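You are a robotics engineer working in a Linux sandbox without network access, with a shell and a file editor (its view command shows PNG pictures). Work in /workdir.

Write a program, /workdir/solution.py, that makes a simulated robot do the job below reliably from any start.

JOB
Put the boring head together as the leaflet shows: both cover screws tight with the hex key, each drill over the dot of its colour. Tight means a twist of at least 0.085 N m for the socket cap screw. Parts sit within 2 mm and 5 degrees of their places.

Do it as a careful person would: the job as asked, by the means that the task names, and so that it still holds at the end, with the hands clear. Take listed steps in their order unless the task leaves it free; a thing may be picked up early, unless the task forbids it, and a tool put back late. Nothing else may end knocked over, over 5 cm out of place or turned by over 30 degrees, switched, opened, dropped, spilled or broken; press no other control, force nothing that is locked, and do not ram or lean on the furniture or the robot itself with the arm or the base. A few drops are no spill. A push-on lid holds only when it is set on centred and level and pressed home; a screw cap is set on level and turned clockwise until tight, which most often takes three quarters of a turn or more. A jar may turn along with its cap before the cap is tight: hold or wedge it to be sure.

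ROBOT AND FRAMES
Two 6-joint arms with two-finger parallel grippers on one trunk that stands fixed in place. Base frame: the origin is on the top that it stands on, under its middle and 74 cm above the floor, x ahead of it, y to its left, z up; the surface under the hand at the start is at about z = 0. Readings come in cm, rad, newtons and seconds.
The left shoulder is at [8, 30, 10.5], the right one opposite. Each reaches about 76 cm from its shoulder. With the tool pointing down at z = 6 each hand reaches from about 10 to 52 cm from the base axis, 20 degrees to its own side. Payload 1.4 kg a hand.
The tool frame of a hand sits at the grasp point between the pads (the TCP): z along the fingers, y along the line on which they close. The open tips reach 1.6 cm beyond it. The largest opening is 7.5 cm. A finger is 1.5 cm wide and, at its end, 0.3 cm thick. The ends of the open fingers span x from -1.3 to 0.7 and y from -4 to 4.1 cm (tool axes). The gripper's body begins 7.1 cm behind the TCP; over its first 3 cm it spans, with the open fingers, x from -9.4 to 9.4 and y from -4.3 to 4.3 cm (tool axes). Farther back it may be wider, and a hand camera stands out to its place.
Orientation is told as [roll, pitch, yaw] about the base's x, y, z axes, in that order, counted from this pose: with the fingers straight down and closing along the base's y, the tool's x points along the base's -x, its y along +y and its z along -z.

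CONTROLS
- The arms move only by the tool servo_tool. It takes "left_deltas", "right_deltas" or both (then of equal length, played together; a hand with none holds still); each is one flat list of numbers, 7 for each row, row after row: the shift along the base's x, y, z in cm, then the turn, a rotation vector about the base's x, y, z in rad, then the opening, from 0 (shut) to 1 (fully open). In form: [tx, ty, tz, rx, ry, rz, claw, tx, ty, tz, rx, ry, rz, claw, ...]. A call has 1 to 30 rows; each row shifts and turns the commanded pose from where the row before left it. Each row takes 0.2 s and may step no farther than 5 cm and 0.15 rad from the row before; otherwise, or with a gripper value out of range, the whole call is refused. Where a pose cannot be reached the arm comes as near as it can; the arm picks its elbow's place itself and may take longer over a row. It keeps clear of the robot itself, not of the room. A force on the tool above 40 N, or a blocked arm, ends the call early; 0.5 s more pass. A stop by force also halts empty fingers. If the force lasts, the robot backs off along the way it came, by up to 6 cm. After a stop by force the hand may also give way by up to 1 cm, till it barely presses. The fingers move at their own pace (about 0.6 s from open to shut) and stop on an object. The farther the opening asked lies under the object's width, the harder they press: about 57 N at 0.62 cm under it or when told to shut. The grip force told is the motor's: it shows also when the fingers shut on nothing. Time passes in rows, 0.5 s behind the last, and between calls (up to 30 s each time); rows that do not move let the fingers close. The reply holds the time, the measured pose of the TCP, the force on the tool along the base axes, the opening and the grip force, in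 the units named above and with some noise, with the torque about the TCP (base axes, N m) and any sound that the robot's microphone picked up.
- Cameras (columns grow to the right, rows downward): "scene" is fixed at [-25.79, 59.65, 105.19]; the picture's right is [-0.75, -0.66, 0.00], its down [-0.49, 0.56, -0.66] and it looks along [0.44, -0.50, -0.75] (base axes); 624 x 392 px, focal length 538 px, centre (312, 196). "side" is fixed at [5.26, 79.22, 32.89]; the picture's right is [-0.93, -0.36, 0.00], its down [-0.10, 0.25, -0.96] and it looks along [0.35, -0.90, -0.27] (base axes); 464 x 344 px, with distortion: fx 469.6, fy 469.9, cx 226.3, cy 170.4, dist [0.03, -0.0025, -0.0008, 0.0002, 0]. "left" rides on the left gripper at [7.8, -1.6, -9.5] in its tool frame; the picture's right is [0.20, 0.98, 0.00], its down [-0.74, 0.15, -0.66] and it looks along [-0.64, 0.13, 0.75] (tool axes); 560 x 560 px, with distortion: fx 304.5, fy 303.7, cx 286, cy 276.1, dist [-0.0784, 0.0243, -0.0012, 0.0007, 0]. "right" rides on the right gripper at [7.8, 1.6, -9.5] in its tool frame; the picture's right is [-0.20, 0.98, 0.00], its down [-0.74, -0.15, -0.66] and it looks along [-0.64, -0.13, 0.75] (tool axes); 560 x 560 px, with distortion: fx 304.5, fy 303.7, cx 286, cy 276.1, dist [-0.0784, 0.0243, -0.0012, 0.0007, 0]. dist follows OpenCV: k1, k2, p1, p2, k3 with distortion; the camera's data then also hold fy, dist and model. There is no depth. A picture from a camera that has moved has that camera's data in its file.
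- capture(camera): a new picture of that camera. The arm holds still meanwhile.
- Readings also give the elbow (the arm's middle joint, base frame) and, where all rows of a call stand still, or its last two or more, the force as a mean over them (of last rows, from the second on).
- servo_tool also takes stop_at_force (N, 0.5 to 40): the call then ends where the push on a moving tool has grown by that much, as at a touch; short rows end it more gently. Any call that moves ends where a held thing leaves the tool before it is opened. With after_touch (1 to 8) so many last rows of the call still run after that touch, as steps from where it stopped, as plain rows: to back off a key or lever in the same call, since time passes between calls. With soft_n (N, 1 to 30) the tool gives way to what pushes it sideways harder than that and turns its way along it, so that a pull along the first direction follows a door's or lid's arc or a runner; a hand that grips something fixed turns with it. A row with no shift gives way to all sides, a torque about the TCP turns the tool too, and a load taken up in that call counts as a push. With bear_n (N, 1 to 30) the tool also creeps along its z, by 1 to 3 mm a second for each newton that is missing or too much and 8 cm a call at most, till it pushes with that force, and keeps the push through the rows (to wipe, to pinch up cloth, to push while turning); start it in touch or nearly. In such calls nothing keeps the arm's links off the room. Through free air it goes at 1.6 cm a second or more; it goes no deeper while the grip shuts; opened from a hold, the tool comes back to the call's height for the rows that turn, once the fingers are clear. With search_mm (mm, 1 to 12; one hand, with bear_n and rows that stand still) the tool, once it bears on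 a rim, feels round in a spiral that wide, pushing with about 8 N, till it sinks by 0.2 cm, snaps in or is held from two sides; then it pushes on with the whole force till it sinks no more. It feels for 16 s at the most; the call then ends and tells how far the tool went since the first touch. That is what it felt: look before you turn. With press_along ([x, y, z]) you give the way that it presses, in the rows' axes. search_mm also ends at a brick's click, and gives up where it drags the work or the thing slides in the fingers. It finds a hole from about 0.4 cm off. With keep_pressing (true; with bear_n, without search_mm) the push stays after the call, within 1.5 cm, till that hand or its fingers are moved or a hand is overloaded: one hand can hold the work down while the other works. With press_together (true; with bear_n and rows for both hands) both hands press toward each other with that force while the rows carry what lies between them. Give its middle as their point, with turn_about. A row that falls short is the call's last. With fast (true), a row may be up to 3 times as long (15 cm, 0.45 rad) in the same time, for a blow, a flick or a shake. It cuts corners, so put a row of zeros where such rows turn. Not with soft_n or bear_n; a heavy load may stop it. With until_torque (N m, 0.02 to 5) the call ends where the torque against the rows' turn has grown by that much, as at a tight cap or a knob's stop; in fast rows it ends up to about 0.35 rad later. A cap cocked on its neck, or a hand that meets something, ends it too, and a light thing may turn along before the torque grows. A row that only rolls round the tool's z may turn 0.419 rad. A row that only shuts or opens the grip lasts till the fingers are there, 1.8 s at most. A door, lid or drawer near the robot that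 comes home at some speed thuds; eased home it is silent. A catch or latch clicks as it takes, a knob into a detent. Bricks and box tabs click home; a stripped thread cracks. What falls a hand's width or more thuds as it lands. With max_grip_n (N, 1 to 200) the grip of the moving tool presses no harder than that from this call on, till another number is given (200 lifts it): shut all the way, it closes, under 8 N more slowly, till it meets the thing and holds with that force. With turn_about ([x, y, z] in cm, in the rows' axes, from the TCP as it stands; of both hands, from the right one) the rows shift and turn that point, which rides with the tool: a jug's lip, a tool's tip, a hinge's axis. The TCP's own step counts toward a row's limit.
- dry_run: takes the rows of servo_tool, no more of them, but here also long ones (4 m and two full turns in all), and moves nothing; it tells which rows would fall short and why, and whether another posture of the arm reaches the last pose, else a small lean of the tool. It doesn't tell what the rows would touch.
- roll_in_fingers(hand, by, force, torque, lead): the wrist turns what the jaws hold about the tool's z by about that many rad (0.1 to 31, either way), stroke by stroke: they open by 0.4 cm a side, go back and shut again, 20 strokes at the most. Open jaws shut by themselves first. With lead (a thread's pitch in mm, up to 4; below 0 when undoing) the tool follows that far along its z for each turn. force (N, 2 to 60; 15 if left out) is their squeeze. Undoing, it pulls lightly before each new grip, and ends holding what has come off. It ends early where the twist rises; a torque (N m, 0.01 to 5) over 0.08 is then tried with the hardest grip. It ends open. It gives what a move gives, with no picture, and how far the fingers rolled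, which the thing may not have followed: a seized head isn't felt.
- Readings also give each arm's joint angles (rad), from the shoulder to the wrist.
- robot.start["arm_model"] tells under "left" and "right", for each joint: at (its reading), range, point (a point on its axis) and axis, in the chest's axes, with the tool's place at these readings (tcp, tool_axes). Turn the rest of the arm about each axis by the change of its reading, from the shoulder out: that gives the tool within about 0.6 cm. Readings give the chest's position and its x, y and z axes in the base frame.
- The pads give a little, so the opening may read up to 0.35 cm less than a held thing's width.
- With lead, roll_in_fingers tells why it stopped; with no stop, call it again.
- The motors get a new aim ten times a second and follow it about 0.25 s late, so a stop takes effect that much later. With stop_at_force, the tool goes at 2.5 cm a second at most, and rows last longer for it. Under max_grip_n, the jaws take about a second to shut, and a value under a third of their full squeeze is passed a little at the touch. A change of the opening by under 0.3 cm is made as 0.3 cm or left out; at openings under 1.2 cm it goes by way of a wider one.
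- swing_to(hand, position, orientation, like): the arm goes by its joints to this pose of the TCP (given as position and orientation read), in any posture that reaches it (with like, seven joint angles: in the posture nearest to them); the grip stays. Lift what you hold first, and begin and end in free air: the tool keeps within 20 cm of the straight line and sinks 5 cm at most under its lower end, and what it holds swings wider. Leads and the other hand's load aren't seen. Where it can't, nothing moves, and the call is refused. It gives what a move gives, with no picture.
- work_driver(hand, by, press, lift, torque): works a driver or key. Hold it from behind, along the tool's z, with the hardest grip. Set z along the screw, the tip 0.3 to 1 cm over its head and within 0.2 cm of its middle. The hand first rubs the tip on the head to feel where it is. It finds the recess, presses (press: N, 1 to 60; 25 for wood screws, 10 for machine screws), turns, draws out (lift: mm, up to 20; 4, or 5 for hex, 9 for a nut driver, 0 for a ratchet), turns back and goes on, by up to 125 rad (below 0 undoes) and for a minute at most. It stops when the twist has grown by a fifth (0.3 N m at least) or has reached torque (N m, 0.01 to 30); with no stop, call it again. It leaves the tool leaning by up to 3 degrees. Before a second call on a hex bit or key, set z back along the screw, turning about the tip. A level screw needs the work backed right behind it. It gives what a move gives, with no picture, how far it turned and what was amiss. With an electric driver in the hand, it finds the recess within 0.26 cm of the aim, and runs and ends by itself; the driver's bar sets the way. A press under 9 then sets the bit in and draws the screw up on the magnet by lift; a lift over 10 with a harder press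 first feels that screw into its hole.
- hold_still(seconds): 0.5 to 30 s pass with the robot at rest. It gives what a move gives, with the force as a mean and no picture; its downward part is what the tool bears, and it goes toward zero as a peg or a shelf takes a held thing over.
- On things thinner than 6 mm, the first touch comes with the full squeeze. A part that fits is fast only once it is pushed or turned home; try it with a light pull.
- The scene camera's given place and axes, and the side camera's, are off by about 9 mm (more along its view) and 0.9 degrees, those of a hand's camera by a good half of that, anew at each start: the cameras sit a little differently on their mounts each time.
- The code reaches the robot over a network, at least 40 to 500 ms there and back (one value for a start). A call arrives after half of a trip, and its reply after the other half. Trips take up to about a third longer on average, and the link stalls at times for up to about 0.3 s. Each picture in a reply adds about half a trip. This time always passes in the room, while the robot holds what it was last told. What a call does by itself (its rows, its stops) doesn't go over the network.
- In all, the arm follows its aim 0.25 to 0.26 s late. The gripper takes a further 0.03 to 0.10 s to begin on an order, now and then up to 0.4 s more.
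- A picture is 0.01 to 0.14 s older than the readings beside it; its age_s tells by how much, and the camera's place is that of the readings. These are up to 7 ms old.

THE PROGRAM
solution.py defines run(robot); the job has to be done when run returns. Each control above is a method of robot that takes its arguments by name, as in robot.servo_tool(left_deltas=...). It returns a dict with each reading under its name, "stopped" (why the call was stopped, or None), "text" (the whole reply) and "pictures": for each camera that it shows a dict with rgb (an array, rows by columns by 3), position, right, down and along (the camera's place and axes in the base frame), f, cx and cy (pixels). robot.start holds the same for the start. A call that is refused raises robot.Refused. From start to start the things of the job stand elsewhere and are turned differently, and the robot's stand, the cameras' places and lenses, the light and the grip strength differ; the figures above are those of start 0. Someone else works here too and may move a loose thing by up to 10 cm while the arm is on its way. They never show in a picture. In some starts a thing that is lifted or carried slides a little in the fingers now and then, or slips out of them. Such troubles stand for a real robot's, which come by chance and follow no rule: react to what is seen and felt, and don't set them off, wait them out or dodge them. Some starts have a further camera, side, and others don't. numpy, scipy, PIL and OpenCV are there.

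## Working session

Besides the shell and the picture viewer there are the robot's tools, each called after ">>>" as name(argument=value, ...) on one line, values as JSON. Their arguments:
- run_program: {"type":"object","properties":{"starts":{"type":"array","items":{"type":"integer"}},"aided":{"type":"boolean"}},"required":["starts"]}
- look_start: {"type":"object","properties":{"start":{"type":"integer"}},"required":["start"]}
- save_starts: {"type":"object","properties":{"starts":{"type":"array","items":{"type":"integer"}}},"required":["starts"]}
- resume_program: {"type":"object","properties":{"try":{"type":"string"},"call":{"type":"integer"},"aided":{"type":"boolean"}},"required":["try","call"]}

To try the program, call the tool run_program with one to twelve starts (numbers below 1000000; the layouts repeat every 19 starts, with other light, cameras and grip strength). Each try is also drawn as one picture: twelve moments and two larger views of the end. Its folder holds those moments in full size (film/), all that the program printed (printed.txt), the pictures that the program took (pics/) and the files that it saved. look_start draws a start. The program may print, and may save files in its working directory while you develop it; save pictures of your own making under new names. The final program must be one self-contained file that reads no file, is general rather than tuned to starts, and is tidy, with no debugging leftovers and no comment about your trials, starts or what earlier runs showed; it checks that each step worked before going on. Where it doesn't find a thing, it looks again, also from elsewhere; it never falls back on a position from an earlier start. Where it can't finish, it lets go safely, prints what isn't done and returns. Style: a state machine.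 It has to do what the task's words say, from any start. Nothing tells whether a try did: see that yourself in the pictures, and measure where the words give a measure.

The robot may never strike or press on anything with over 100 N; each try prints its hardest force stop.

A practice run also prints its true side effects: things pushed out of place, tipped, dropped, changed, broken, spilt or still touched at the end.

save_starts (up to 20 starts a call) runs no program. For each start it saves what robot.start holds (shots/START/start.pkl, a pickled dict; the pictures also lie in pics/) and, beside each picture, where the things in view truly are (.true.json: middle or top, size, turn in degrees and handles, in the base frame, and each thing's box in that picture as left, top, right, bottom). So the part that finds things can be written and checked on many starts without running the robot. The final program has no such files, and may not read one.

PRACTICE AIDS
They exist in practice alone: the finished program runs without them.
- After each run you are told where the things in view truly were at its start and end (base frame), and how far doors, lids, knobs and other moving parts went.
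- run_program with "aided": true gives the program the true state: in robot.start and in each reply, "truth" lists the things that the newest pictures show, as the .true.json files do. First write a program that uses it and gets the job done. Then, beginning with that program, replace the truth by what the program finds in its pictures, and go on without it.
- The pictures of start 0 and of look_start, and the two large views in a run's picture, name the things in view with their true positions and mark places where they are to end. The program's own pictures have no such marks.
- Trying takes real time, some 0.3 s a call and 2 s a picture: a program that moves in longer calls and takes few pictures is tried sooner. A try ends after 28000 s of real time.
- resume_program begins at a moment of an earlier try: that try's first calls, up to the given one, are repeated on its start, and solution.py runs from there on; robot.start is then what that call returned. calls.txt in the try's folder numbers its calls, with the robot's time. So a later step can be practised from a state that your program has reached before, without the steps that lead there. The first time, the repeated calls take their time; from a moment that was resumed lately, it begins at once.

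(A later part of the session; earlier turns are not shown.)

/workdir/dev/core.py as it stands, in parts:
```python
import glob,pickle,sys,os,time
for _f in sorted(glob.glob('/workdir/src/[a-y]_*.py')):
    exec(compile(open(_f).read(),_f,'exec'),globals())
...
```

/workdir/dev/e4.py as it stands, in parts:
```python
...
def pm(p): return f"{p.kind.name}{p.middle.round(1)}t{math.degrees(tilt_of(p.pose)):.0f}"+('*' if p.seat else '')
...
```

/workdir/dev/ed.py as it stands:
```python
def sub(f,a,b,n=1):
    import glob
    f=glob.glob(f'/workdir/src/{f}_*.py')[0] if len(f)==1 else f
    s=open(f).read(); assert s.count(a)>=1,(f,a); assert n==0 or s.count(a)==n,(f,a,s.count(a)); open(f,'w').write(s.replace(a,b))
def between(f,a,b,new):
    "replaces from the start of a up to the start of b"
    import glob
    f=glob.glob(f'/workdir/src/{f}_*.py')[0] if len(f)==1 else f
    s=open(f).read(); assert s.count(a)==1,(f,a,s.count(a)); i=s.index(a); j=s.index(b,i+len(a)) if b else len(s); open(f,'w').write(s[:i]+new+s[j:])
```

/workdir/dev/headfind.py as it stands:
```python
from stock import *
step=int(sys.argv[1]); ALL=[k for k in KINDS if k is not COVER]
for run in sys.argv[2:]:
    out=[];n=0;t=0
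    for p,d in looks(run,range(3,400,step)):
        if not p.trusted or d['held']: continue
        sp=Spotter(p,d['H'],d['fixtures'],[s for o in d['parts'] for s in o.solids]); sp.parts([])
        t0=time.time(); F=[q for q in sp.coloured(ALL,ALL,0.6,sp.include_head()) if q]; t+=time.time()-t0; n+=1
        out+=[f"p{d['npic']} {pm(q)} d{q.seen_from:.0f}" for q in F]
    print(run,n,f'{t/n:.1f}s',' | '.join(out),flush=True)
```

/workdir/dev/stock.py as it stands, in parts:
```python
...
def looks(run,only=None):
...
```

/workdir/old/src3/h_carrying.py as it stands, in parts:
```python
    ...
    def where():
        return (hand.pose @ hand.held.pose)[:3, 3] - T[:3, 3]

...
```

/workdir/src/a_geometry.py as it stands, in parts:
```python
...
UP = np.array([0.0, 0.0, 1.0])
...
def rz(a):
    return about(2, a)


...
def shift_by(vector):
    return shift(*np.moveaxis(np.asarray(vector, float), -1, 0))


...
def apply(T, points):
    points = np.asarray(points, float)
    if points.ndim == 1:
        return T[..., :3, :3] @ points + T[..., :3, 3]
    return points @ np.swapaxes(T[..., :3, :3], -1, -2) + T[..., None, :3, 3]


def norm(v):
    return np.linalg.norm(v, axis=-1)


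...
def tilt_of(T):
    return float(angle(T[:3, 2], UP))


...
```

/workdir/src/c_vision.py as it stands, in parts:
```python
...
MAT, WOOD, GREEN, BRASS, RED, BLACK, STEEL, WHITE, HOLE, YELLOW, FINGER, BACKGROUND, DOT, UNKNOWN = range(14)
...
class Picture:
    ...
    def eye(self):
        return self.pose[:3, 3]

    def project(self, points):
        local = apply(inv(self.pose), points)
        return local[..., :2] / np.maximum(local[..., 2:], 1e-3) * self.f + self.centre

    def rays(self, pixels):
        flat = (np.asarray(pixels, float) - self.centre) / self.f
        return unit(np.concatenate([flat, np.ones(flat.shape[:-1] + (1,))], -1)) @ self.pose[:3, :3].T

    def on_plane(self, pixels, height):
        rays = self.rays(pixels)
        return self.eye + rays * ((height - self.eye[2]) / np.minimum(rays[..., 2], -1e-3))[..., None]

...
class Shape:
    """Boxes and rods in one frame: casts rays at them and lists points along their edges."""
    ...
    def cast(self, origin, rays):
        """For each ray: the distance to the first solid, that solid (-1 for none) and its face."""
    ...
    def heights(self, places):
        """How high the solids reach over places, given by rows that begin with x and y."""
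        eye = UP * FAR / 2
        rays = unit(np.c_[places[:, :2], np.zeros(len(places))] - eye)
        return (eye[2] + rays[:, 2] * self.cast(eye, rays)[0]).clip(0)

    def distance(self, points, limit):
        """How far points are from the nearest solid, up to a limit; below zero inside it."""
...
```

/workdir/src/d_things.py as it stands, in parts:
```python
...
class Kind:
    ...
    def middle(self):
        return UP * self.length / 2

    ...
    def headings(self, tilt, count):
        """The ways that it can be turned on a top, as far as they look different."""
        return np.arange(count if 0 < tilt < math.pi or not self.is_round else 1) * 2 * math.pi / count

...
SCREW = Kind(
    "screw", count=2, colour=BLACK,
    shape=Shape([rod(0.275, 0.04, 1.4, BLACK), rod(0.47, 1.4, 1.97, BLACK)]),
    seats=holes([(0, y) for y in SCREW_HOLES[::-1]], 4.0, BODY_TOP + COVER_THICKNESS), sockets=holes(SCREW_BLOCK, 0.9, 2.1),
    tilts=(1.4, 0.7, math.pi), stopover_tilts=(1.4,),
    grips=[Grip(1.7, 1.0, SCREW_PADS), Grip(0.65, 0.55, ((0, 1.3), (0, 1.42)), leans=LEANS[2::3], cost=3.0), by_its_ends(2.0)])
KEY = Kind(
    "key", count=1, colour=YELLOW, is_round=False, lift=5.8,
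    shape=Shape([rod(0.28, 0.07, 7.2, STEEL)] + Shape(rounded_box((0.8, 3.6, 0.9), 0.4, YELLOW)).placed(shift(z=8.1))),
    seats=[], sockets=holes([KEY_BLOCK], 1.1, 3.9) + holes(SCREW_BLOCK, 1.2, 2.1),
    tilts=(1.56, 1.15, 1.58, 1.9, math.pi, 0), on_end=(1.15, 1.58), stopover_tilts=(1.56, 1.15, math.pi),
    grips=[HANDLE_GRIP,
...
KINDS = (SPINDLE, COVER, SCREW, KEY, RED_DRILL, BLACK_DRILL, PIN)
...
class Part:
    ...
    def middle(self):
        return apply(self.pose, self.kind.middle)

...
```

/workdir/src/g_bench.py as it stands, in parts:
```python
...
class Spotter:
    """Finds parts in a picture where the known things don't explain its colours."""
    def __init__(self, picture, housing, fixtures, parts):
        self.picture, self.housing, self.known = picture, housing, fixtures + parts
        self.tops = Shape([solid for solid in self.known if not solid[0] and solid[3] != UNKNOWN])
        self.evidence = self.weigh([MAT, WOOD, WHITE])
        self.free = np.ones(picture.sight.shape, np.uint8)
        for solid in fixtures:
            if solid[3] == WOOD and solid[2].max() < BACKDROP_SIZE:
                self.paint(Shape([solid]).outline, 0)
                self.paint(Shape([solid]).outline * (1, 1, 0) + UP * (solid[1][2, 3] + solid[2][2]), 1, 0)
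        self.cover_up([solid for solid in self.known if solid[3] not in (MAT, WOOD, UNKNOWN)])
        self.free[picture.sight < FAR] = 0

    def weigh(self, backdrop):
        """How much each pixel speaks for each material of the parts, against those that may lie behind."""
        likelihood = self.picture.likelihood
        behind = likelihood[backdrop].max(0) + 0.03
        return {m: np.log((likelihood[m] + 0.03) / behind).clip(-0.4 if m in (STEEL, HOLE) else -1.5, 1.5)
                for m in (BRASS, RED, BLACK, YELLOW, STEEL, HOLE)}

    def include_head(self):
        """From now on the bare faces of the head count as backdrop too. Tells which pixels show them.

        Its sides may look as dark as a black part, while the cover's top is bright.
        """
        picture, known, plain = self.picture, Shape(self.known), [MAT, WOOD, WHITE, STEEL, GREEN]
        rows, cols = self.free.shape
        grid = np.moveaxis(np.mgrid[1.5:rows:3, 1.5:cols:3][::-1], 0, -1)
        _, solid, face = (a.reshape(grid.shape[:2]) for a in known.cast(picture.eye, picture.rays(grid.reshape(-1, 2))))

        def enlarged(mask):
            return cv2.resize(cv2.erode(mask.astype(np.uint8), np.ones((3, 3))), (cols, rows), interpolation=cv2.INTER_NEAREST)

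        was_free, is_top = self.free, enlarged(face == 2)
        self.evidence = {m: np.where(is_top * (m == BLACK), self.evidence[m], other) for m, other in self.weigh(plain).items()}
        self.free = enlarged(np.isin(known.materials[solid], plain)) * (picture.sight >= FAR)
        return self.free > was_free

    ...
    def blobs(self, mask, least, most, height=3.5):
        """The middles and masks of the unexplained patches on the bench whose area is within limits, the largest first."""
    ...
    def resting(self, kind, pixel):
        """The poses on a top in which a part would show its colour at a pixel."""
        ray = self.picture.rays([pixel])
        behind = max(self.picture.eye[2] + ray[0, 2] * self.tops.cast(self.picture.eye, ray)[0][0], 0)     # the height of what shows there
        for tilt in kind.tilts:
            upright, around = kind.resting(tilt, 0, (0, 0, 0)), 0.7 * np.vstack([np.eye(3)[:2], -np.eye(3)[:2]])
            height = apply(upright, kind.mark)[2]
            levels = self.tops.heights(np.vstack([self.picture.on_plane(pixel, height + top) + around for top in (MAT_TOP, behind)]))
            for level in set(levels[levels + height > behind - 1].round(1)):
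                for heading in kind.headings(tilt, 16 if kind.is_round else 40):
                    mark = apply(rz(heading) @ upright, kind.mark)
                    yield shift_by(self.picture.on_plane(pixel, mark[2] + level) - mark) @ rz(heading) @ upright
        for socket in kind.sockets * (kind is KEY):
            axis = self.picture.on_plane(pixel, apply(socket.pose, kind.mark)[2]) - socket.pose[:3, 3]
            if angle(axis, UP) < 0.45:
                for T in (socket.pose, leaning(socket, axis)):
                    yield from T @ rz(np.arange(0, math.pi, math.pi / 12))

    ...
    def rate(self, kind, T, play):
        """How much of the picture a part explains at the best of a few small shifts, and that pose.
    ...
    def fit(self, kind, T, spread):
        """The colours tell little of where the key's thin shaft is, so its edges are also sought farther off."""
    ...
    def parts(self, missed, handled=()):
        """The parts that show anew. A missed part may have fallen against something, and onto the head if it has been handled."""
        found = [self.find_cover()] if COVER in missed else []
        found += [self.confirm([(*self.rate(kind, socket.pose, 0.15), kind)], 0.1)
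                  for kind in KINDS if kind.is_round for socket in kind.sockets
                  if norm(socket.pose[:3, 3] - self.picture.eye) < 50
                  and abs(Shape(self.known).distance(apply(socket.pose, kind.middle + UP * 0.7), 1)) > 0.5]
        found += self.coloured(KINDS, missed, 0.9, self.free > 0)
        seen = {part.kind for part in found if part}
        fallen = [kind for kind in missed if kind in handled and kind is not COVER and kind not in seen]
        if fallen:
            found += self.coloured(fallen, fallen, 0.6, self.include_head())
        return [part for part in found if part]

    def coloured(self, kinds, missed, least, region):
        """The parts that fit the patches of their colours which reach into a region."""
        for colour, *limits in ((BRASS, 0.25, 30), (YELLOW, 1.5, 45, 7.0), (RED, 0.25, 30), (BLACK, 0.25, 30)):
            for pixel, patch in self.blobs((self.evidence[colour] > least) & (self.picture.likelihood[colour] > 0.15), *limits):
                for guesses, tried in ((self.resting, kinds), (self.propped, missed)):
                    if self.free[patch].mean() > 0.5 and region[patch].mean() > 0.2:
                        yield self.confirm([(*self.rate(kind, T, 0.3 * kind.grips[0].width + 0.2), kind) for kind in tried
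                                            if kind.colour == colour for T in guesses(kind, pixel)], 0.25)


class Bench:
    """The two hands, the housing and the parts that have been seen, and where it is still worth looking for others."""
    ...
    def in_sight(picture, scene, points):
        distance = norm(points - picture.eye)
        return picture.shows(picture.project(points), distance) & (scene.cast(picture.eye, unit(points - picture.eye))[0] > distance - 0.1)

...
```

View /workdir/v/m.png

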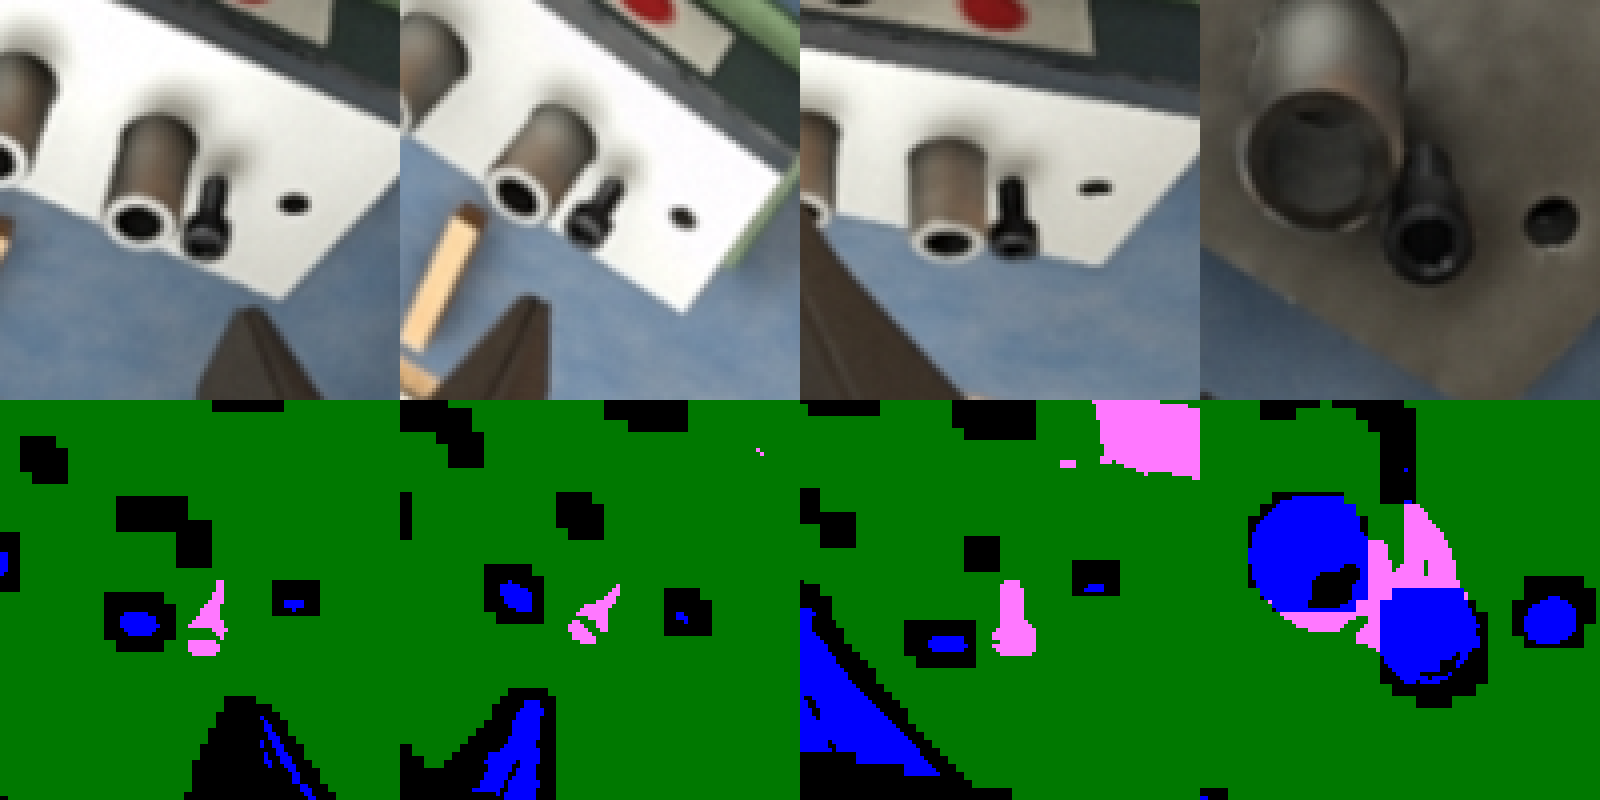

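```bash
cd /workdir/dev; grep -n "def truth_parts" -A22 plan0.py; cat > screwfind.py <<'E'
import os
from stock import *
if os.environ.get('T0'): SCREW.tilts=(1.4,0.7,math.pi,0)
tot=dict(ok=0,wrong=0,false=0,miss=0); t=0;n=0
for run in sys.argv[2:]:
    out=[]
    for p,d in looks(run,range(3,140,int(sys.argv[1]))):
        if not p.trusted or d['held']: continue
        true=[q for q in d['truth'] if q.kind is SCREW and not (abs(q.middle[0])<0.6 and abs(abs(q.middle[1])-11.2)<0.5 and q.middle[2]<5.3)]
        keep=[o for o in d['parts'] if o.kind is not SCREW or o.seat]
        scene=Shape(d['fixtures']+[s for o in keep for s in o.solids])
        vis=[q for q in true if norm(q.middle-p.eye)<32 and Bench.in_sight(p,scene,q.middle[None]+UP*0.1)[0]]
        if not vis: continue
        t0=time.time(); F=[q for q in Spotter(p,d['H'],d['fixtures'],[s for o in keep for s in o.solids]).parts([SCREW],{SCREW}) if q.kind is SCREW]; t+=time.time()-t0; n+=1
        for q in F:
            c=min(true,key=lambda c:norm(c.middle-q.middle))
            if norm(c.middle-q.middle)>2: tot['false']+=1; out.append(f"p{d['npic']} FALSE {pm(q)}")
            elif c in vis:
                good=norm(c.middle-q.middle)<0.45 and abs(math.sin(tilt_of(c.pose))-math.sin(tilt_of(q.pose)))<0.15
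                tot['ok' if good else 'wrong']+=1
                if not good: out.append(f"p{d['npic']} {pm(q)}!={pm(c)[5:]}")
        for c in vis:
            if not any(norm(c.middle-q.middle)<2 for q in F): tot['miss']+=1; out.append(f"p{d['npic']} miss{pm(c)[5:]}")
    if os.environ.get('V'): print(run,' | '.join(out),flush=True)
print(tot,n,f'{t/n:.2f}s')
E
R="038_start83 038_start84 038_start85 038_start86 038_start93 038_start95 040_start110 040_start111 040_start113 040_start114 040_start115 040_start116 040_start117"
(V=1 python screwfind.py 1 $R > /tmp/s0.txt 2>&1 &  V=1 T0=1 python screwfind.py 1 $R > /tmp/s1.txt 2>&1; wait); tail -1 /tmp/s0.txt; cut -c1-900 /tmp/s1.txt
```

```text
4:def truth_parts(things,org):
5-    out=[]
6-    for t in things:
7-        k=NAMES.get(t['name'])
8-        if k is None: continue
9-        c=np.array(t['centre'])-(*org,0)
10-        if k is COVER: T=shift(*c)@rz(math.radians(t['yaw']+90))@shift(z=-0.4)
11-        elif k is KEY: T=shift(*c)@rz(math.radians(t['yaw']+90))@shift(z=-4.5)
12-        else: T=shift(*c)@rz(math.radians(t['yaw']))@ry(math.radians(t['tilt']))@shift(z=-k.length/2)
13-        out.append(Part(k,T))
14-    return out
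15-def layout(n):
16-    s=pickle.load(open(f'/workdir/shots/{n}/start.pkl','rb'))
17-    class R: start=s
18-    org=ORIG.get(n%19,(37.5,5)); b=Bench(R,shift(*org)); b.surveyed=True; things={}
19-    for f in glob.glob(f'/workdir/shots/{n}/pics/*.true.json'):
20-        for t in json.load(open(f))['things']: things[(t['name'],tuple(t['centre']))]=t
21-    b.parts=truth_parts(things.values(),org)
22-    if not any(p.kind is KEY for p in b.parts): b.parts.append(Part(KEY,KEY.sockets[0].pose))
23-    for p in b.parts:
24-        if p.kind is SCREW and tilt_of(p.pose)>1: p.pose=SCREW.resting(1.428,heading_of(p.pose),(*p.middle[:2],BOARD.heights(p.middle[None])[0]))
25-    return b
26-def desc(chain):
{'ok': 255, 'wrong': 46, 'false': 35, 'miss': 129} 391 0.48s
038_start83 p72 miss[ -8.7 -26.9   1.3]t80
038_start84 p4 FALSE screw[-14.   18.5   1.3]t80 | p4 FALSE screw[-5.1 15.   1.8]t40 | p4 miss[-14.   23.5   1.3]t80 | p8 FALSE screw[-14.   18.5   1.3]t80 | p8 FALSE screw[-7.5  4.3  1.8]t40 | p8 miss[-14.   23.5   1.3]t80 | p8 miss[-7.5  8.8  1.3]t80 | p9 FALSE screw[-14.   18.5   1.3]t80 | p9 FALSE screw[-7.5  3.9  1.3]t80 | p9 miss[-14.   23.5   1.3]t80 | p10 FALSE screw[-14.   18.5   1.3]t80 | p10 FALSE screw[-7.5  3.9  1.3]t80 | p10 miss[-14.   23.5   1.3]t80 | p17 miss[-14.   23.5   1.3]t80 | p18 FALSE screw[-14.2  18.4   1.7]t95 | p18 miss[-14.   23.5   1.3]t80 | p30 FALSE screw[-7.5  3.8  1.3]t80 | p30 FALSE screw[-13.9  19.4   1.3]t80 | p30 miss[-7.5  8.8  1.3]t80 | p74 miss[-7.5  8.8  1.3]t80 | p92 FALSE screw[-14.   18.5   1.3]t80 | p92 miss[-7.5  8.8  1.3]t80 | p103 FALSE screw[-7.5  3.8  1.3]t80 | p103 FALSE screw[  1.6 -20.6   1.3]t80 | p103 miss[-7.5  8.8  1.3]t80 | p105 
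038_start85 p11 screw[-7.6 -1.1  1.5]t62!=[-7.  -1.6  1.3]t80 | p32 miss[-7.  -1.6  1.3]t80 | p37 FALSE screw[ 5.7 33.3  1.5]t63 | p42 miss[-7.  -1.6  1.3]t80 | p48 miss[-7.  -1.6  1.3]t80 | p60 miss[-7.  -1.6  1.3]t80 | p62 miss[-7.  -1.6  1.3]t80 | p64 miss[-2.2 -8.5  5.9]t0 | p65 screw[-1.5 -9.2  5.1]t1!=[-2.2 -8.5  5.9]t0 | p74 miss[-9.5 14.4  1.3]t80 | p83 screw[0.8 9.7 5.8]t40!=[0.2 9.5 5.9]t0 | p85 miss[0.2 9.5 5.9]t0 | p86 screw[0.9 9.5 5.8]t40!=[0.2 9.5 5.9]t0 | p87 screw[1.  9.8 5.3]t80!=[0.2 9.5 5.9]t0 | p88 miss[0.2 9.5 5.9]t0 | p89 miss[0.2 9.5 5.9]t0 | p95 miss[ 0.1 10.7  5.3]t83 | p99 miss[ 0.1 10.7  5.3]t83 | p100 miss[ 0.1 10.7  5.3]t83 | p102 miss[ 0.1 10.7  5.3]t83 | p105 miss[ 0.1 10.7  5.3]t83 | p106 miss[ 0.1 10.7  5.3]t83 | p111 miss[ 0.1 10.7  5.3]t83 | p119 miss[ 0.1 10.7  5.3]t83 | p121 miss[ 0.1 10.7  5.3]t83 | p124 miss[ 0.1 10.7  5.3]t83 | p127 miss[ 0.1 10.7
038_start86 p8 screw[-6.9 33.2  1.8]t40!=[-6.7 33.8  1.3]t80 | p10 FALSE screw[ -2.8 -27.2   3.5]t19 | p10 miss[ -6.6 -12.7   1.3]t80 | p14 screw[ -7.2 -12.2   1.8]t40!=[ -6.6 -12.7   1.3]t80 | p18 miss[ -6.6 -12.7   1.3]t80 | p40 miss[ -6.6 -12.7   1.3]t80 | p67 miss[ -6.6 -12.7   1.3]t80 | p73 miss[-13.  -26.5   1.3]t80 | p90 miss[-11.1 -11.5   1.3]t80 | p97 miss[-11.1 -11.5   1.3]t80 | p99 miss[-2.2 11.8  5.9]t0 | p100 miss[-2.2 11.8  5.9]t0 | p101 FALSE screw[ 0.2 13.9  2.4]t37 | p101 miss[-2.2 11.8  5.9]t0 | p103 miss[-2.2 11.8  5.9]t0 | p104 miss[-2.2 11.8  5.9]t0 | p106 miss[-2.2 11.8  5.9]t0 | p107 FALSE screw[ 0.4 14.2  2. ]t143 | p107 miss[-2.2 11.8  5.9]t0 | p108 FALSE screw[-3.9 12.2  1.9]t22 | p108 miss[-2.2 11.8  5.9]t0 | p110 screw[-8.4 10.6  1.9]t21!=[-8.  10.6  1.3]t80 | p111 miss[-8.  10.6  1.3]t80 | p119 screw[-0.1 10.1  5.6]t4!=[-0.5  9.9  5.9]t0 | p120 miss[-0.5  9.9
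038_start93 p41 FALSE screw[-13.5   4.2   1.3]t80 | p41 miss[-8.5  4.2  1.3]t80 | p47 FALSE screw[-13.5   4.2   1.3]t80 | p47 miss[-8.5  4.2  1.3]t80 | p53 FALSE screw[-13.5   4.3   1.3]t80 | p53 miss[-8.5  4.2  1.3]t80 | p60 FALSE screw[-13.5   4.3   1.3]t80 | p60 miss[-8.5  4.2  1.3]t80 | p61 miss[-8.5  4.2  1.3]t80 | p65 miss[  5.  -11.2   5. ]t0 | p93 FALSE screw[-13.   11.6   1.3]t80 | p93 miss[-8.  11.6  1.3]t80 | p94 FALSE screw[-13.   11.6   1.3]t80 | p94 miss[-8.  11.6  1.3]t80 | p95 FALSE screw[-13.   11.6   1.3]t80 | p95 miss[-8.  11.6  1.3]t80 | p99 miss[ 5.3 11.2  5. ]t0 | p108 miss[ 5.3 11.2  5. ]t0 | p118 miss[  5.1 -11.2   5. ]t0 | p119 miss[  5.1 -11.2   5. ]t0 | p130 miss[ 5.3 11.2  5. ]t0 | p130 miss[  5.1 -11.2   5. ]t0 | p134 miss[ 5.3 11.2  5. ]t0 | p135 miss[ 5.3 11.2  5. ]t0 | p135 miss[  5.1 -11.2   5. ]t0 | p136 miss[ 5.3 11.2  5. ]t0 | p136 miss[  5.1 -11.2   5
038_start95 p21 screw[-16.4   7.5   1.8]t40!=[-16.5   7.7   0.9]t39 | p85 miss[-16.4   7.7   0.9]t39 | p94 miss[-1.2 10.6  5.9]t0 | p95 screw[-0.6 11.   5.3]t80!=[-1.2 10.6  5.9]t0 | p96 miss[-1.2 10.6  5.9]t0 | p102 screw[-0.5 10.3  5.3]t80!=[-1.2 10.6  5.9]t0 | p107 miss[-5.5 10.   1.3]t80 | p113 miss[-13.2  21.7   1.3]t80 | p116 miss[-1.9 12.3  5.9]t0 | p117 screw[-1.4 12.   5.8]t40!=[-1.9 12.3  5.9]t0 | p118 screw[-1.2 12.1  5.8]t40!=[-1.9 12.3  5.9]t0
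040_start110 p11 screw[-17.4  -2.1   0.9]t40!=[-17.5  -2.4   0.4]t80 | p49 miss[-17.5  -2.4   0.4]t80 | p76 miss[-17.5  -2.4   0.4]t80 | p77 miss[-17.5  -2.4   0.4]t80 | p82 screw[  5.3 -14.2   1.8]t40!=[  5.8 -14.5   1.3]t80 | p84 miss[  5.8 -14.5   1.3]t80 | p91 miss[-13.  -16.3   1.3]t80
040_start111 p7 miss[-13.2   2.3   1.3]t80 | p14 FALSE screw[  3.9 -28.9   2. ]t159 | p14 miss[ -7.1 -21.4   1.3]t80 | p20 miss[-13.2   2.3   1.3]t80 | p48 FALSE screw[ -1.1 -36.9   1.8]t40 | p59 screw[-13.4   2.6   1.7]t52!=[-13.2   2.3   1.3]t80 | p80 miss[-13.2   2.3   1.3]t80 | p89 miss[-13.2   2.3   1.3]t80 | p101 miss[-13.2   2.3   1.3]t80 | p102 miss[-13.2   2.3   1.3]t80 | p116 miss[-13.2   2.3   1.3]t80 | p117 miss[-13.2   2.3   1.3]t80 | p123 screw[ -7.5 -21.1   2. ]t33!=[ -7.1 -21.4   1.3]t80 | p129 miss[ -7.1 -21.4   1.3]t80 | p137 miss[ -7.1 -21.4   1.3]t80
040_start113 p8 FALSE screw[-13.2   6.3   1.8]t40 | p16 screw[-11.1   9.1   1.8]t40!=[-10.7   9.1   1.3]t80 | p16 FALSE screw[-13.3   6.2   1.8]t40 | p21 screw[-7.3  5.7  2.1]t138!=[-7.2  6.1  1.3]t80 | p37 screw[-10.5   9.3   1.8]t40!=[-10.7   9.1   1.3]t80 | p65 miss[-7.2  6.1  1.3]t80 | p124 miss[-7.2  6.1  1.3]t80
040_start114 p64 screw[-15.7   8.1   1.8]t40!=[-16.4   7.7   0.9]t39 | p73 miss[-16.4   7.7   0.9]t39 | p78 screw[ -9.3 -24.    1.8]t40!=[ -9.3 -23.8   1.3]t80
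040_start115 p17 screw[-13.7  27.6   1.8]t40!=[-13.4  28.    1.3]t80 | p18 screw[-13.7  27.5   1.8]t40!=[-13.4  28.    1.3]t80 | p65 miss[-13.4  28.    1.3]t80 | p69 miss[-11.4  27.6   1.3]t80 | p75 miss[ -4.6 -17.8   1.3]t80 | p79 miss[-13.  -12.3   1.3]t80 | p85 screw[-18.   -9.3   1.1]t14!=[-17.4  -9.5   0.4]t80 | p92 miss[-12.9  11.6   1.3]t80
040_start116 p5 screw[-13.7  24.    1.8]t40!=[-13.3  24.3   1.3]t80 | p7 screw[ 11.3 -21.1   1.8]t41!=[ 11.8 -21.3   1.3]t80 | p19 screw[ 11.2 -20.8   1.8]t40!=[ 11.8 -21.3   1.3]t80 | p20 screw[ 10.9 -20.8   1.8]t40!=[ 11.8 -21.3   1.3]t80 | p27 screw[ 10.7 -20.4   1.8]t40!=[ 11.8 -21.3   1.3]t80 | p77 miss[ 11.8 -21.3   1.3]t80 | p79 screw[ 12.2 -22.7   1.8]t40!=[ 13.4 -23.4   1.3]t80 | p81 screw[ 13.3 -23.5   1.8]t40!=[ 13.4 -23.4   1.3]t80 | p95 miss[  0.7 -11.5   5.3]t80 | p96 miss[  0.7 -11.5   5.3]t80 | p97 miss[  0.7 -11.5   5.3]t80 | p98 miss[ 13.4 -23.4   1.3]t80 | p98 miss[  0.7 -11.5   5.3]t80 | p109 miss[  0.7 -11.5   5.3]t80 | p110 miss[  0.7 -11.5   5.3]t80 | p113 screw[ 12.3 -23.1   1.8]t40!=[ 13.4 -23.4   1.3]t80 | p114 miss[ 13.4 -23.4   1.3]t80 | p123 miss[-12.9 -18.6   1.3]t80 | p127 miss[  1.  -12.1   5.3]t80 | p138 FALSE screw[  5.  -15.3   1.8]t40 | p138 miss[  1. 
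040_start117 p8 FALSE screw[ 7.4 18.2  1.3]t80 | p77 miss[-13.8  -4.    1.3]t80 | p83 miss[-12.9 -19.4   1.3]t80 | p88 miss[-12.4 -18.7   1.3]t80 | p95 FALSE screw[-10.1  -4.8   1.8]t58 | p95 miss[-12.8  -1.2   1.3]t80
{'ok': 263, 'wrong': 39, 'false': 35, 'miss': 128} 391 0.48s
```

```bash
cd /workdir/dev; cat > /tmp/t3.py <<'E'
from ed import *
between('g','''        ray = self.picture.rays([pixel])
        behind = max''','''        for socket in kind.sockets * (kind is KEY):''','''        eye, ray, around = self.picture.eye, self.picture.rays([pixel]), 0.7 * np.vstack([np.eye(3)[:2], -np.eye(3)[:2]])
        behind = eye[2] + ray[0, 2] * self.tops.cast(eye, ray)[0][0]    # the height of what shows there
        for tilt in kind.tilts:
            upright = kind.resting(tilt, 0, (0, 0, 0))
            height = apply(upright, kind.mark)[2]
            for level in self.levels[self.levels + height > behind - 1]:
                if abs(self.tops.heights(self.picture.on_plane(pixel, height + level) + around) - level).min() < 0.06:
                    for heading in kind.headings(tilt, 16 if kind.is_round else 40):
                        mark = apply(rz(heading) @ upright, kind.mark)
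                        yield shift_by(self.picture.on_plane(pixel, mark[2] + level) - mark) @ rz(heading) @ upright
''')
sub('g','''        self.evidence = self.weigh([MAT, WOOD, WHITE])
''','''        self.levels = np.unique((self.tops.frames[:, 2, 3] + self.tops.sizes[:, 2]).round(1))
        self.evidence = self.weigh([MAT, WOOD, WHITE])
''')
E
PYTHONPATH=$PYTHONPATH:. python /tmp/t3.py
python - <<'E'
import re
s=open('screwfind.py').read()
s=s.replace("keep=[o for o in d['parts'] if o.kind is not SCREW or o.seat]","keep=[o for o in d['parts'] if o.kind is not SCREW or o.seat or (any(q.middle[2]>4.5 for q in true) and o.middle[2]<2.5)]\n        true=[q for q in true if not any(o.kind is SCREW and norm(o.middle-q.middle)<2 for o in keep)]")
s=s.replace("tot['ok' if good else 'wrong']+=1","tot[('ok' if good else 'wrong')+'H'*int(c.middle[2]>4.5)]+=1").replace("tot['miss']+=1","tot['miss'+'H'*int(c.middle[2]>4.5)]+=1").replace("miss=0)","miss=0,okH=0,wrongH=0,missH=0)")
open('screwfind.py','w').write(s)
E
R="038_start83 038_start85 038_start86 038_start95 040_start110 040_start111 040_start113 040_start114 040_start115 040_start116 040_start117"
mkdir -p /tmp/oldsrc; sed 's#/workdir/src/#/workdir/old/src_040/#' core.py > /tmp/oldsrc/core.py; cp screwfind.py stock.py e4.py harness.py plan0.py /tmp/oldsrc/
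(V=1 PYTHONPATH=$PYTHONPATH:. python /tmp/oldsrc/screwfind.py 1 $R > /tmp/s0.txt 2>&1 &  V=1 T0=1 python screwfind.py 1 $R > /tmp/s1.txt 2>&1; wait); tail -1 /tmp/s0.txt; tail -1 /tmp/s1.txt;  grep -E "85|86|95|116" /tmp/s1.txt | tr '|' '\n' | grep -E "start| 5\.[0-9]\]|FALSE" | tr '\n' '|' | cut -c1-5000
```

```text
{'ok': 230, 'wrong': 24, 'false': 10, 'miss': 47, 'okH': 1, 'wrongH': 8, 'missH': 72} 348 0.47s
{'ok': 229, 'wrong': 25, 'false': 10, 'miss': 47, 'okH': 28, 'wrongH': 16, 'missH': 37} 348 0.49s
038_start85 p11 screw[-7.6 -1.1  1.5]t62!=[-7.  -1.6  1.3]t80 | p37 FALSE screw[ 5.7 33.3  1.5]t63 | p64 miss[-2.2 -8.5  5.9]t0 | p65 screw[-1.7 -9.   5.3]t80!=[-2.2 -8.5  5.9]t0 | p83 screw[0.6 9.6 5.7]t10!=[0.2 9.5 5.9]t0 | p85 miss[0.2 9.5 5.9]t0 | p87 screw[1.  9.8 5.3]t80!=[0.2 9.5 5.9]t0 | p88 miss[0.2 9.5 5.9]t0 | p89 miss[0.2 9.5 5.9]t0 | p90 screw[0.2 9.4 5.7]t17!=[0.2 9.5 5.9]t0 | p91 miss[0.2 9.5 5.9]t0 | p95 miss[ 0.1 10.7  5.3]t83 | p99 miss[ 0.1 10.7  5.3]t83 | p100 miss[ 0.1 10.7  5.3]t83 | p102 miss[ 0.1 10.7  5.3]t83 | p105 miss[ 0.1 10.7  5.3]t83 | p106 miss[ 0.1 10.7  5.3]t83 | p111 miss[ 0.1 10.7  5.3]t83 | p119 miss[ 0.1 10.7  5.3]t83 | p121 miss[ 0.1 10.7  5.3]t83 | p124 miss[ 0.1 10.7  5.3]t83 | p127 miss[ 0.1 10.7  5.3]t83|038_start86 p8 screw[-6.9 33.2  1.8]t40!=[-6.7 33.8  1.3]t80 | p10 FALSE screw[ -2.8 -27.2   3.5]t19 | p99 miss[-2.2 11.8  5.9]t0 | p100 miss[-2.2 11.8  5.9]t0 | p101 FALSE screw[ 0.2 13.9  2.4]t37 | p101 miss[-2.2 11.8  5.9]t0 | p103 miss[-2.2 11.8  5.9]t0 | p104 miss[-2.2 11.8  5.9]t0 | p106 miss[-2.2 11.8  5.9]t0 | p107 FALSE screw[ 0.4 14.2  2. ]t143 | p107 miss[-2.2 11.8  5.9]t0 | p108 FALSE screw[-3.9 12.2  1.9]t22 | p108 miss[-2.2 11.8  5.9]t0 | p119 screw[-0.1 10.1  5.6]t4!=[-0.5  9.9  5.9]t0 | p120 miss[-0.5  9.9  5.9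]t0 | p121 miss[-0.5  9.9  5.9]t0 | p122 miss[-0.5  9.9  5.9]t0 | p123 miss[-0.5  9.9  5.9]t0 | p126 screw[-0.2  9.7  5.6]t18!=[-0.5  9.9  5.9]t0 | p127 screw[0.3 9.5 5.6]t44!=[-0.5  9.9  5.9]t0 | p128 miss[-0.5  9.9  5.9]t0 | p135 screw[-0.  10.4  5.4]t42!=[-0.5  9.9  5.9]t0 | p136 miss[-0.5  9.9  5.9]t0 | p137 screw[ 0.7 11.1  5. ]t78!=[-0.5  9.9  5.9]t0|038_start95 p21 screw[-16.4   7.5   1.8]t40!=[-16.5   7.7   0.9]t39 | p94 miss[-1.2 10.6  5.9]t0 | p96 miss[-1.2 10.6  5.9]t0 | p99 screw[-0.9 10.6  5.9]t16!=[-1.2 10.6  5.9]t0 | p101 screw[-0.9 10.5  5.7]t9!=[-1.2 10.6  5.9]t0 | p102 screw[-0.6 10.3  5.5]t91!=[-1.2 10.6  5.9]t0 | p116 miss[-1.9 12.3  5.9]t0 | p117 screw[-1.7 12.1  5.8]t11!=[-1.9 12.3  5.9]t0 | p119 screw[-1.5 12.2  6. ]t155!=[-1.9 12.3  5.9]t0 | p121 screw[-1.6 12.   5.1]t1!=[-1.9 12.3  5.9]t0 | p123 screw[-1.7 12.1  5.7]t14!=[-1.9 12.3  5.9]t0|040_start111 p7 miss[-13.2   2.3   1.3]t80 | p14 FALSE screw[  3.9 -28.9   2. ]t159 | p48 FALSE screw[ -1.1 -36.9   1.8]t40 |040_start115 p17 screw[-13.7  27.6   1.8]t40!=[-13.4  28.    1.3]t80 |040_start116 p5 screw[-13.7  24.    1.8]t40!=[-13.3  24.3   1.3]t80 | p98 miss[  0.7 -11.5   5.3]t80 | p109 miss[  0.7 -11.5   5.3]t80 | p110 miss[  0.7 -11.5   5.3]t80 | p127 miss[  1.  -12.1   5.3]t80|040_start117 p75 screw[-12.4  -0.8   1.8]t40!=[-12.8  -1.2   1.3]t80 | p95 FALSE screw[-10.1  -4.8   1.8]t58 |
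```

```bash
cd /workdir/dev; sed -i 's/tilts=(1.4, 0.7, math.pi), stopover_tilts=(1.4,)/tilts=(1.4, 0.7, math.pi, 0), stopover_tilts=(1.4,)/' ../src/d_things.py; cat > /tmp/a.py <<'E'
from stock import *
ims=[]
for arg in sys.argv[1:]:
  run,ps=arg.split(':')
  for p,d in looks(run,list(map(int,ps.split(',')))):
    sp=Spotter(p,d['H'],d['fixtures'],[s for o in d['parts'] if o.kind is not SCREW or o.seat or o.middle[2]<2.5 for s in o.solids]); sp.parts([])
    region=sp.include_head()
    tr=[t for t in d['truth'] if t.kind is SCREW and t.middle[2]>5.2][0]
    f=sp.fit(SCREW,tr.pose,0.25)
    print(d['npic'],pm(tr),f'd{norm(tr.middle-p.eye):.0f} rate {sp.rate(SCREW,tr.pose,0.5)[0]:.0f} s{f.support:.2f} n{f.count} st{f.strain:.1f}',ph(f.pose))
    mask=(sp.evidence[BLACK]>0.6)&(p.likelihood[BLACK]>0.15); c=p.project(tr.middle)
    for pixel,patch in sp.blobs(mask,0.25,30):
        if norm(pixel-c)>40: continue
        print(' blob',pixel-c,patch.sum(),f'{sp.free[patch].mean():.2f} {region[patch].mean():.2f}')
        R=sorted([sp.rate(SCREW,T,0.5) for T in sp.resting(SCREW,pixel)],key=lambda r:-r[0])
        for k,(s,T) in enumerate(R):
            if s>0 and (k<4 or tilt_of(T)<0.1):
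                f=sp.fit(SCREW,T,0.25); print('   ',k,f'{s:.0f}',ph(T),'->',ph(f.pose),f's{f.support:.2f} n{f.count} st{f.strain:.1f} room{Shape(sp.known).distance(apply(f.pose,SCREW.shape.skin),1).min():.2f}')
    c=c.astype(int).clip(50,560); sl=np.s_[c[1]-50:c[1]+50,c[0]-50:c[0]+50]
    a=p.rgb[...,::-1].astype(np.uint8); b=np.dstack([mask*255,sp.free*120,mask*sp.free*255]).astype(np.uint8)
    ims.append(np.vstack([cv2.resize(x[sl],(220,220),interpolation=cv2.INTER_NEAREST) for x in (a,b)]))
cv2.imwrite('../v/m.png',np.hstack(ims))
E
PYTHONPATH=$PYTHONPATH:. python /tmp/a.py 038_start85:83,85 038_start95:99,117 038_start86:99,103,120,126
```

```text
83 screw[0.2 9.5 5.9]t0 d27 rate 0 s0.83 n59 st0.6 [0.33 9.55 4.86] t0.2 h-167
 blob [-0.2   3.38] 93 1.00 1.00
85 screw[0.2 9.5 5.9]t0 d24 rate -0 s0.84 n56 st0.7 [0.31 9.52 4.86] t0.3 h-165
 blob [ 1.1  -1.17] 58 1.00 1.00
99 screw[-1.2 10.6  5.9]t0 d16 rate 0 s0.82 n26 st0.4 [-1.11 10.57 4.86] t0.1 h-33
 blob [-2.83 12.29] 638 1.00 1.00
117 screw[-1.9 12.3  5.9]t0 d27 rate 0 s0.81 n55 st0.6 [-1.83 12.21 4.86] t0.2 h121
 blob [-2.28  1.72] 100 1.00 1.00
99 screw[-2.2 11.8  5.9]t0 d22 rate -0 s0.83 n21 st0.1 [-2.20 11.80 4.86] t0.0 h38
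103 screw[-2.2 11.8  5.9]t0 d26 rate 0 s0.80 n53 st0.7 [-2.09 11.77 4.86] t0.3 h136
 blob [ 0.02 -0.68] 38 1.00 1.00
120 screw[-0.5  9.9  5.9]t0 d28 rate -0 s0.80 n60 st0.7 [-0.46 9.89 4.86] t0.3 h-170
126 screw[-0.5  9.9  5.9]t0 d21 rate 0 s0.81 n46 st1.0 [-0.49 9.86 4.86] t0.4 h158
 blob [-3.13  7.59] 104 1.00 1.00
 blob [ 0.7  -4.61] 82 1.00 1.00
```

View /workdir/v/m.png

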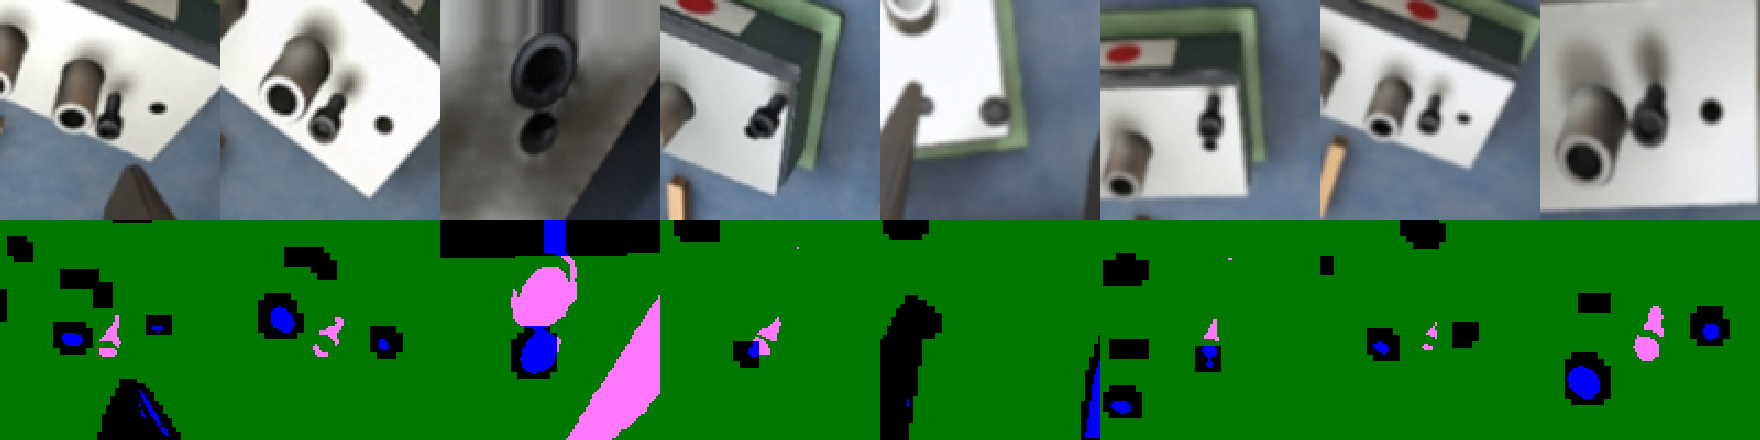

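```bash
cd /workdir/dev; cat > /tmp/t2.py <<'E'
from ed import *
sub('g','''        Its sides may look as dark as a black part, while the cover's top is bright.
''','''        On the cover's top a black part mirrors the metal and looks grey, so there it is told by being darker than its surroundings.
''')
sub('g','''        was_free, is_top = self.free, enlarged(face == 2)
        self.evidence = {m: np.where(is_top * (m == BLACK), self.evidence[m], other) for m, other in self.weigh(plain).items()}
''','''        darker = cv2.morphologyEx(np.log(cv2.GaussianBlur(picture.rgb.max(2), (0, 0), 0.7) + 12), cv2.MORPH_BLACKHAT, np.ones((35, 35)))
        was_free, self.evidence = self.free, self.weigh(plain)
        self.evidence[BLACK] = np.where(enlarged(face == 2), (4 * (darker - 0.4)).clip(-1.5, 1.5), self.evidence[BLACK])
''')
sub('g','''        found += self.coloured(KINDS, missed, 0.9, self.free > 0)''','''        found += self.coloured(KINDS, missed, 0.9, 0.15, self.free > 0)''')
sub('g','''self.coloured(fallen, fallen, 0.6, self.include_head())''','''self.coloured(fallen, fallen, 0.6, 0.03, self.include_head())''')
sub('g','''    def coloured(self, kinds, missed, least, region):''','''    def coloured(self, kinds, missed, least_evidence, least_likelihood, region):''')
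sub('g','''            for pixel, patch in self.blobs((self.evidence[colour] > least) & (self.picture.likelihood[colour] > 0.15), *limits):
''','''            mask = (self.evidence[colour] > least_evidence) & (self.picture.likelihood[colour] > least_likelihood)
            for pixel, patch in self.blobs(mask, *limits):
''')
E
PYTHONPATH=$PYTHONPATH:. python /tmp/t2.py; sed -i 's/(p.likelihood\[BLACK\]>0.15)/(p.likelihood[BLACK]>0.03)/' /tmp/a.py; sed -i 's/ALL,ALL,0.6,/ALL,ALL,0.6,0.03,/' headfind.py
PYTHONPATH=$PYTHONPATH:. python /tmp/a.py 038_start85:83,85 038_start95:99,117 038_start86:99,103,120,126
R="038_start85 038_start86 038_start95 040_start116"
V=1 python screwfind.py 1 $R > /tmp/s1.txt 2>&1;  tail -1 /tmp/s1.txt;  grep -E "85|86|95|116" /tmp/s1.txt | tr '|' '\n' | grep -E "start| 5\.[0-9]\]|FALSE" | tr '\n' '|' | cut -c1-5000
```

```text
83 screw[0.2 9.5 5.9]t0 d27 rate 254 s0.83 n59 st0.6 [0.33 9.55 4.86] t0.2 h-167
 blob [-0.36  2.48] 183 1.00 1.00
85 screw[0.2 9.5 5.9]t0 d24 rate 352 s0.84 n56 st0.7 [0.31 9.52 4.86] t0.3 h-165
 blob [-0.2   0.88] 276 1.00 1.00
99 screw[-1.2 10.6  5.9]t0 d16 rate 0 s0.82 n26 st0.4 [-1.11 10.57 4.86] t0.1 h-33
 blob [-2.59 11.98] 638 1.00 1.00
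117 screw[-1.9 12.3  5.9]t0 d27 rate 184 s0.81 n55 st0.6 [-1.83 12.21 4.86] t0.2 h121
 blob [-2.38  1.76] 140 1.00 1.00
    0 162 [-0.52 11.63 6.07] t180.0 h0 -> [-0.78 11.61 6.01] t177.9 h-109 s0.70 n31 st1.2 room-0.40
99 screw[-2.2 11.8  5.9]t0 d22 rate 163 s0.83 n21 st0.1 [-2.20 11.80 4.86] t0.0 h38
 blob [ 0.66 -0.17] 122 1.00 1.00
103 screw[-2.2 11.8  5.9]t0 d26 rate 161 s0.80 n53 st0.7 [-2.09 11.77 4.86] t0.3 h136
 blob [-0.06 -0.65] 114 1.00 1.00
120 screw[-0.5  9.9  5.9]t0 d28 rate 187 s0.80 n60 st0.7 [-0.46 9.89 4.86] t0.3 h-170
 blob [34.93  5.25] 201 1.00 0.09
 blob [-0.61  1.69] 127 1.00 1.00
126 screw[-0.5  9.9  5.9]t0 d21 rate 478 s0.81 n46 st1.0 [-0.49 9.86 4.86] t0.4 h158
 blob [-1.07 -1.02] 403 1.00 1.00
{'ok': 75, 'wrong': 12, 'false': 4, 'miss': 17, 'okH': 47, 'wrongH': 25, 'missH': 9} 182 0.54s
038_start85 p11 screw[-7.6 -1.1  1.5]t62!=[-7.  -1.6  1.3]t80 | p37 FALSE screw[ 5.7 33.3  1.5]t63 | p64 screw[-2.1 -8.7  5. ]t1!=[-2.2 -8.5  5.9]t0 | p83 screw[0.9 9.8 5.3]t80!=[0.2 9.5 5.9]t0 | p88 miss[0.2 9.5 5.9]t0 | p89 screw[0.2 9.4 5.7]t19!=[0.2 9.5 5.9]t0 | p90 screw[0.2 9.4 5.8]t17!=[0.2 9.5 5.9]t0|038_start86 p8 screw[-6.9 33.2  1.8]t40!=[-6.7 33.8  1.3]t80 | p10 FALSE screw[ -2.8 -27.2   3.5]t19 | p99 screw[-2.4 11.8  5.7]t13!=[-2.2 11.8  5.9]t0 | p100 miss[-2.2 11.8  5.9]t0 | p101 miss[-2.2 11.8  5.9]t0 | p107 FALSE screw[ 0.4 14.2  2. ]t143 | p107 miss[-2.2 11.8  5.9]t0 | p108 FALSE screw[-3.9 12.2  1.9]t22 | p108 miss[-2.2 11.8  5.9]t0 | p119 screw[-0.1 10.   5.6]t3!=[-0.5  9.9  5.9]t0 | p123 screw[-0.6  9.9  5.7]t22!=[-0.5  9.9  5.9]t0 | p124 screw[-0.1 10.1  5.2]t68!=[-0.5  9.9  5.9]t0 | p126 miss[-0.5  9.9  5.9]t0 | p128 miss[-0.5  9.9  5.9]t0 | p135 screw[ 0.3 10.7  5.3]t64!=[-0.5  9.9  5.9]t0 | p136 miss[-0.5  9.9  5.9]t0 | p137 screw[-0.4 10.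   5.8]t40!=[-0.5  9.9  5.9]t0|038_start95 p21 screw[-16.4   7.5   1.8]t40!=[-16.5   7.7   0.9]t39 | p94 screw[-0.8 10.8  5.4]t69!=[-1.2 10.6  5.9]t0 | p95 screw[-0.9 10.8  5.6]t68!=[-1.2 10.6  5.9]t0 | p96 screw[-1.4 10.5  5.8]t40!=[-1.2 10.6  5.9]t0 | p99 screw[-1.3 10.5  5.9]t21!=[-1.2 10.6  5.9]t0 | p100 screw[-0.5 10.4  5.3]t80!=[-1.2 10.6  5.9]t0 | p101 screw[-1.1 10.6  5.7]t17!=[-1.2 10.6  5.9]t0 | p102 screw[-0.5 10.3  5.3]t80!=[-1.2 10.6  5.9]t0 | p116 screw[-1.2 12.1  5.4]t96!=[-1.9 12.3  5.9]t0 | p117 screw[-1.5 12.1  5.5]t105!=[-1.9 12.3  5.9]t0 | p119 screw[-1.4 12.2  5.8]t40!=[-1.9 12.3  5.9]t0 | p121 screw[-1.6 12.   5.1]t1!=[-1.9 12.3  5.9]t0 | p123 screw[-1.8 12.2  5.8]t13!=[-1.9 12.3  5.9]t0|040_start116 p5 screw[-13.7  24.    1.8]t40!=[-13.3  24.3   1.3]t80 | p96 screw[  0.4 -11.4   5.8]t19!=[  0.7 -11.5   5.3]t80 | p98 screw[  0.8 -12.    5.6]t66!=[  0.7 -11.5   5.3]t80 | p109 screw[  0.3 -11.7   5.8]t19!=[  0.7 -11.5   5.3]t80 | p127 miss[  1.  -12.1   5.3]t80|
```

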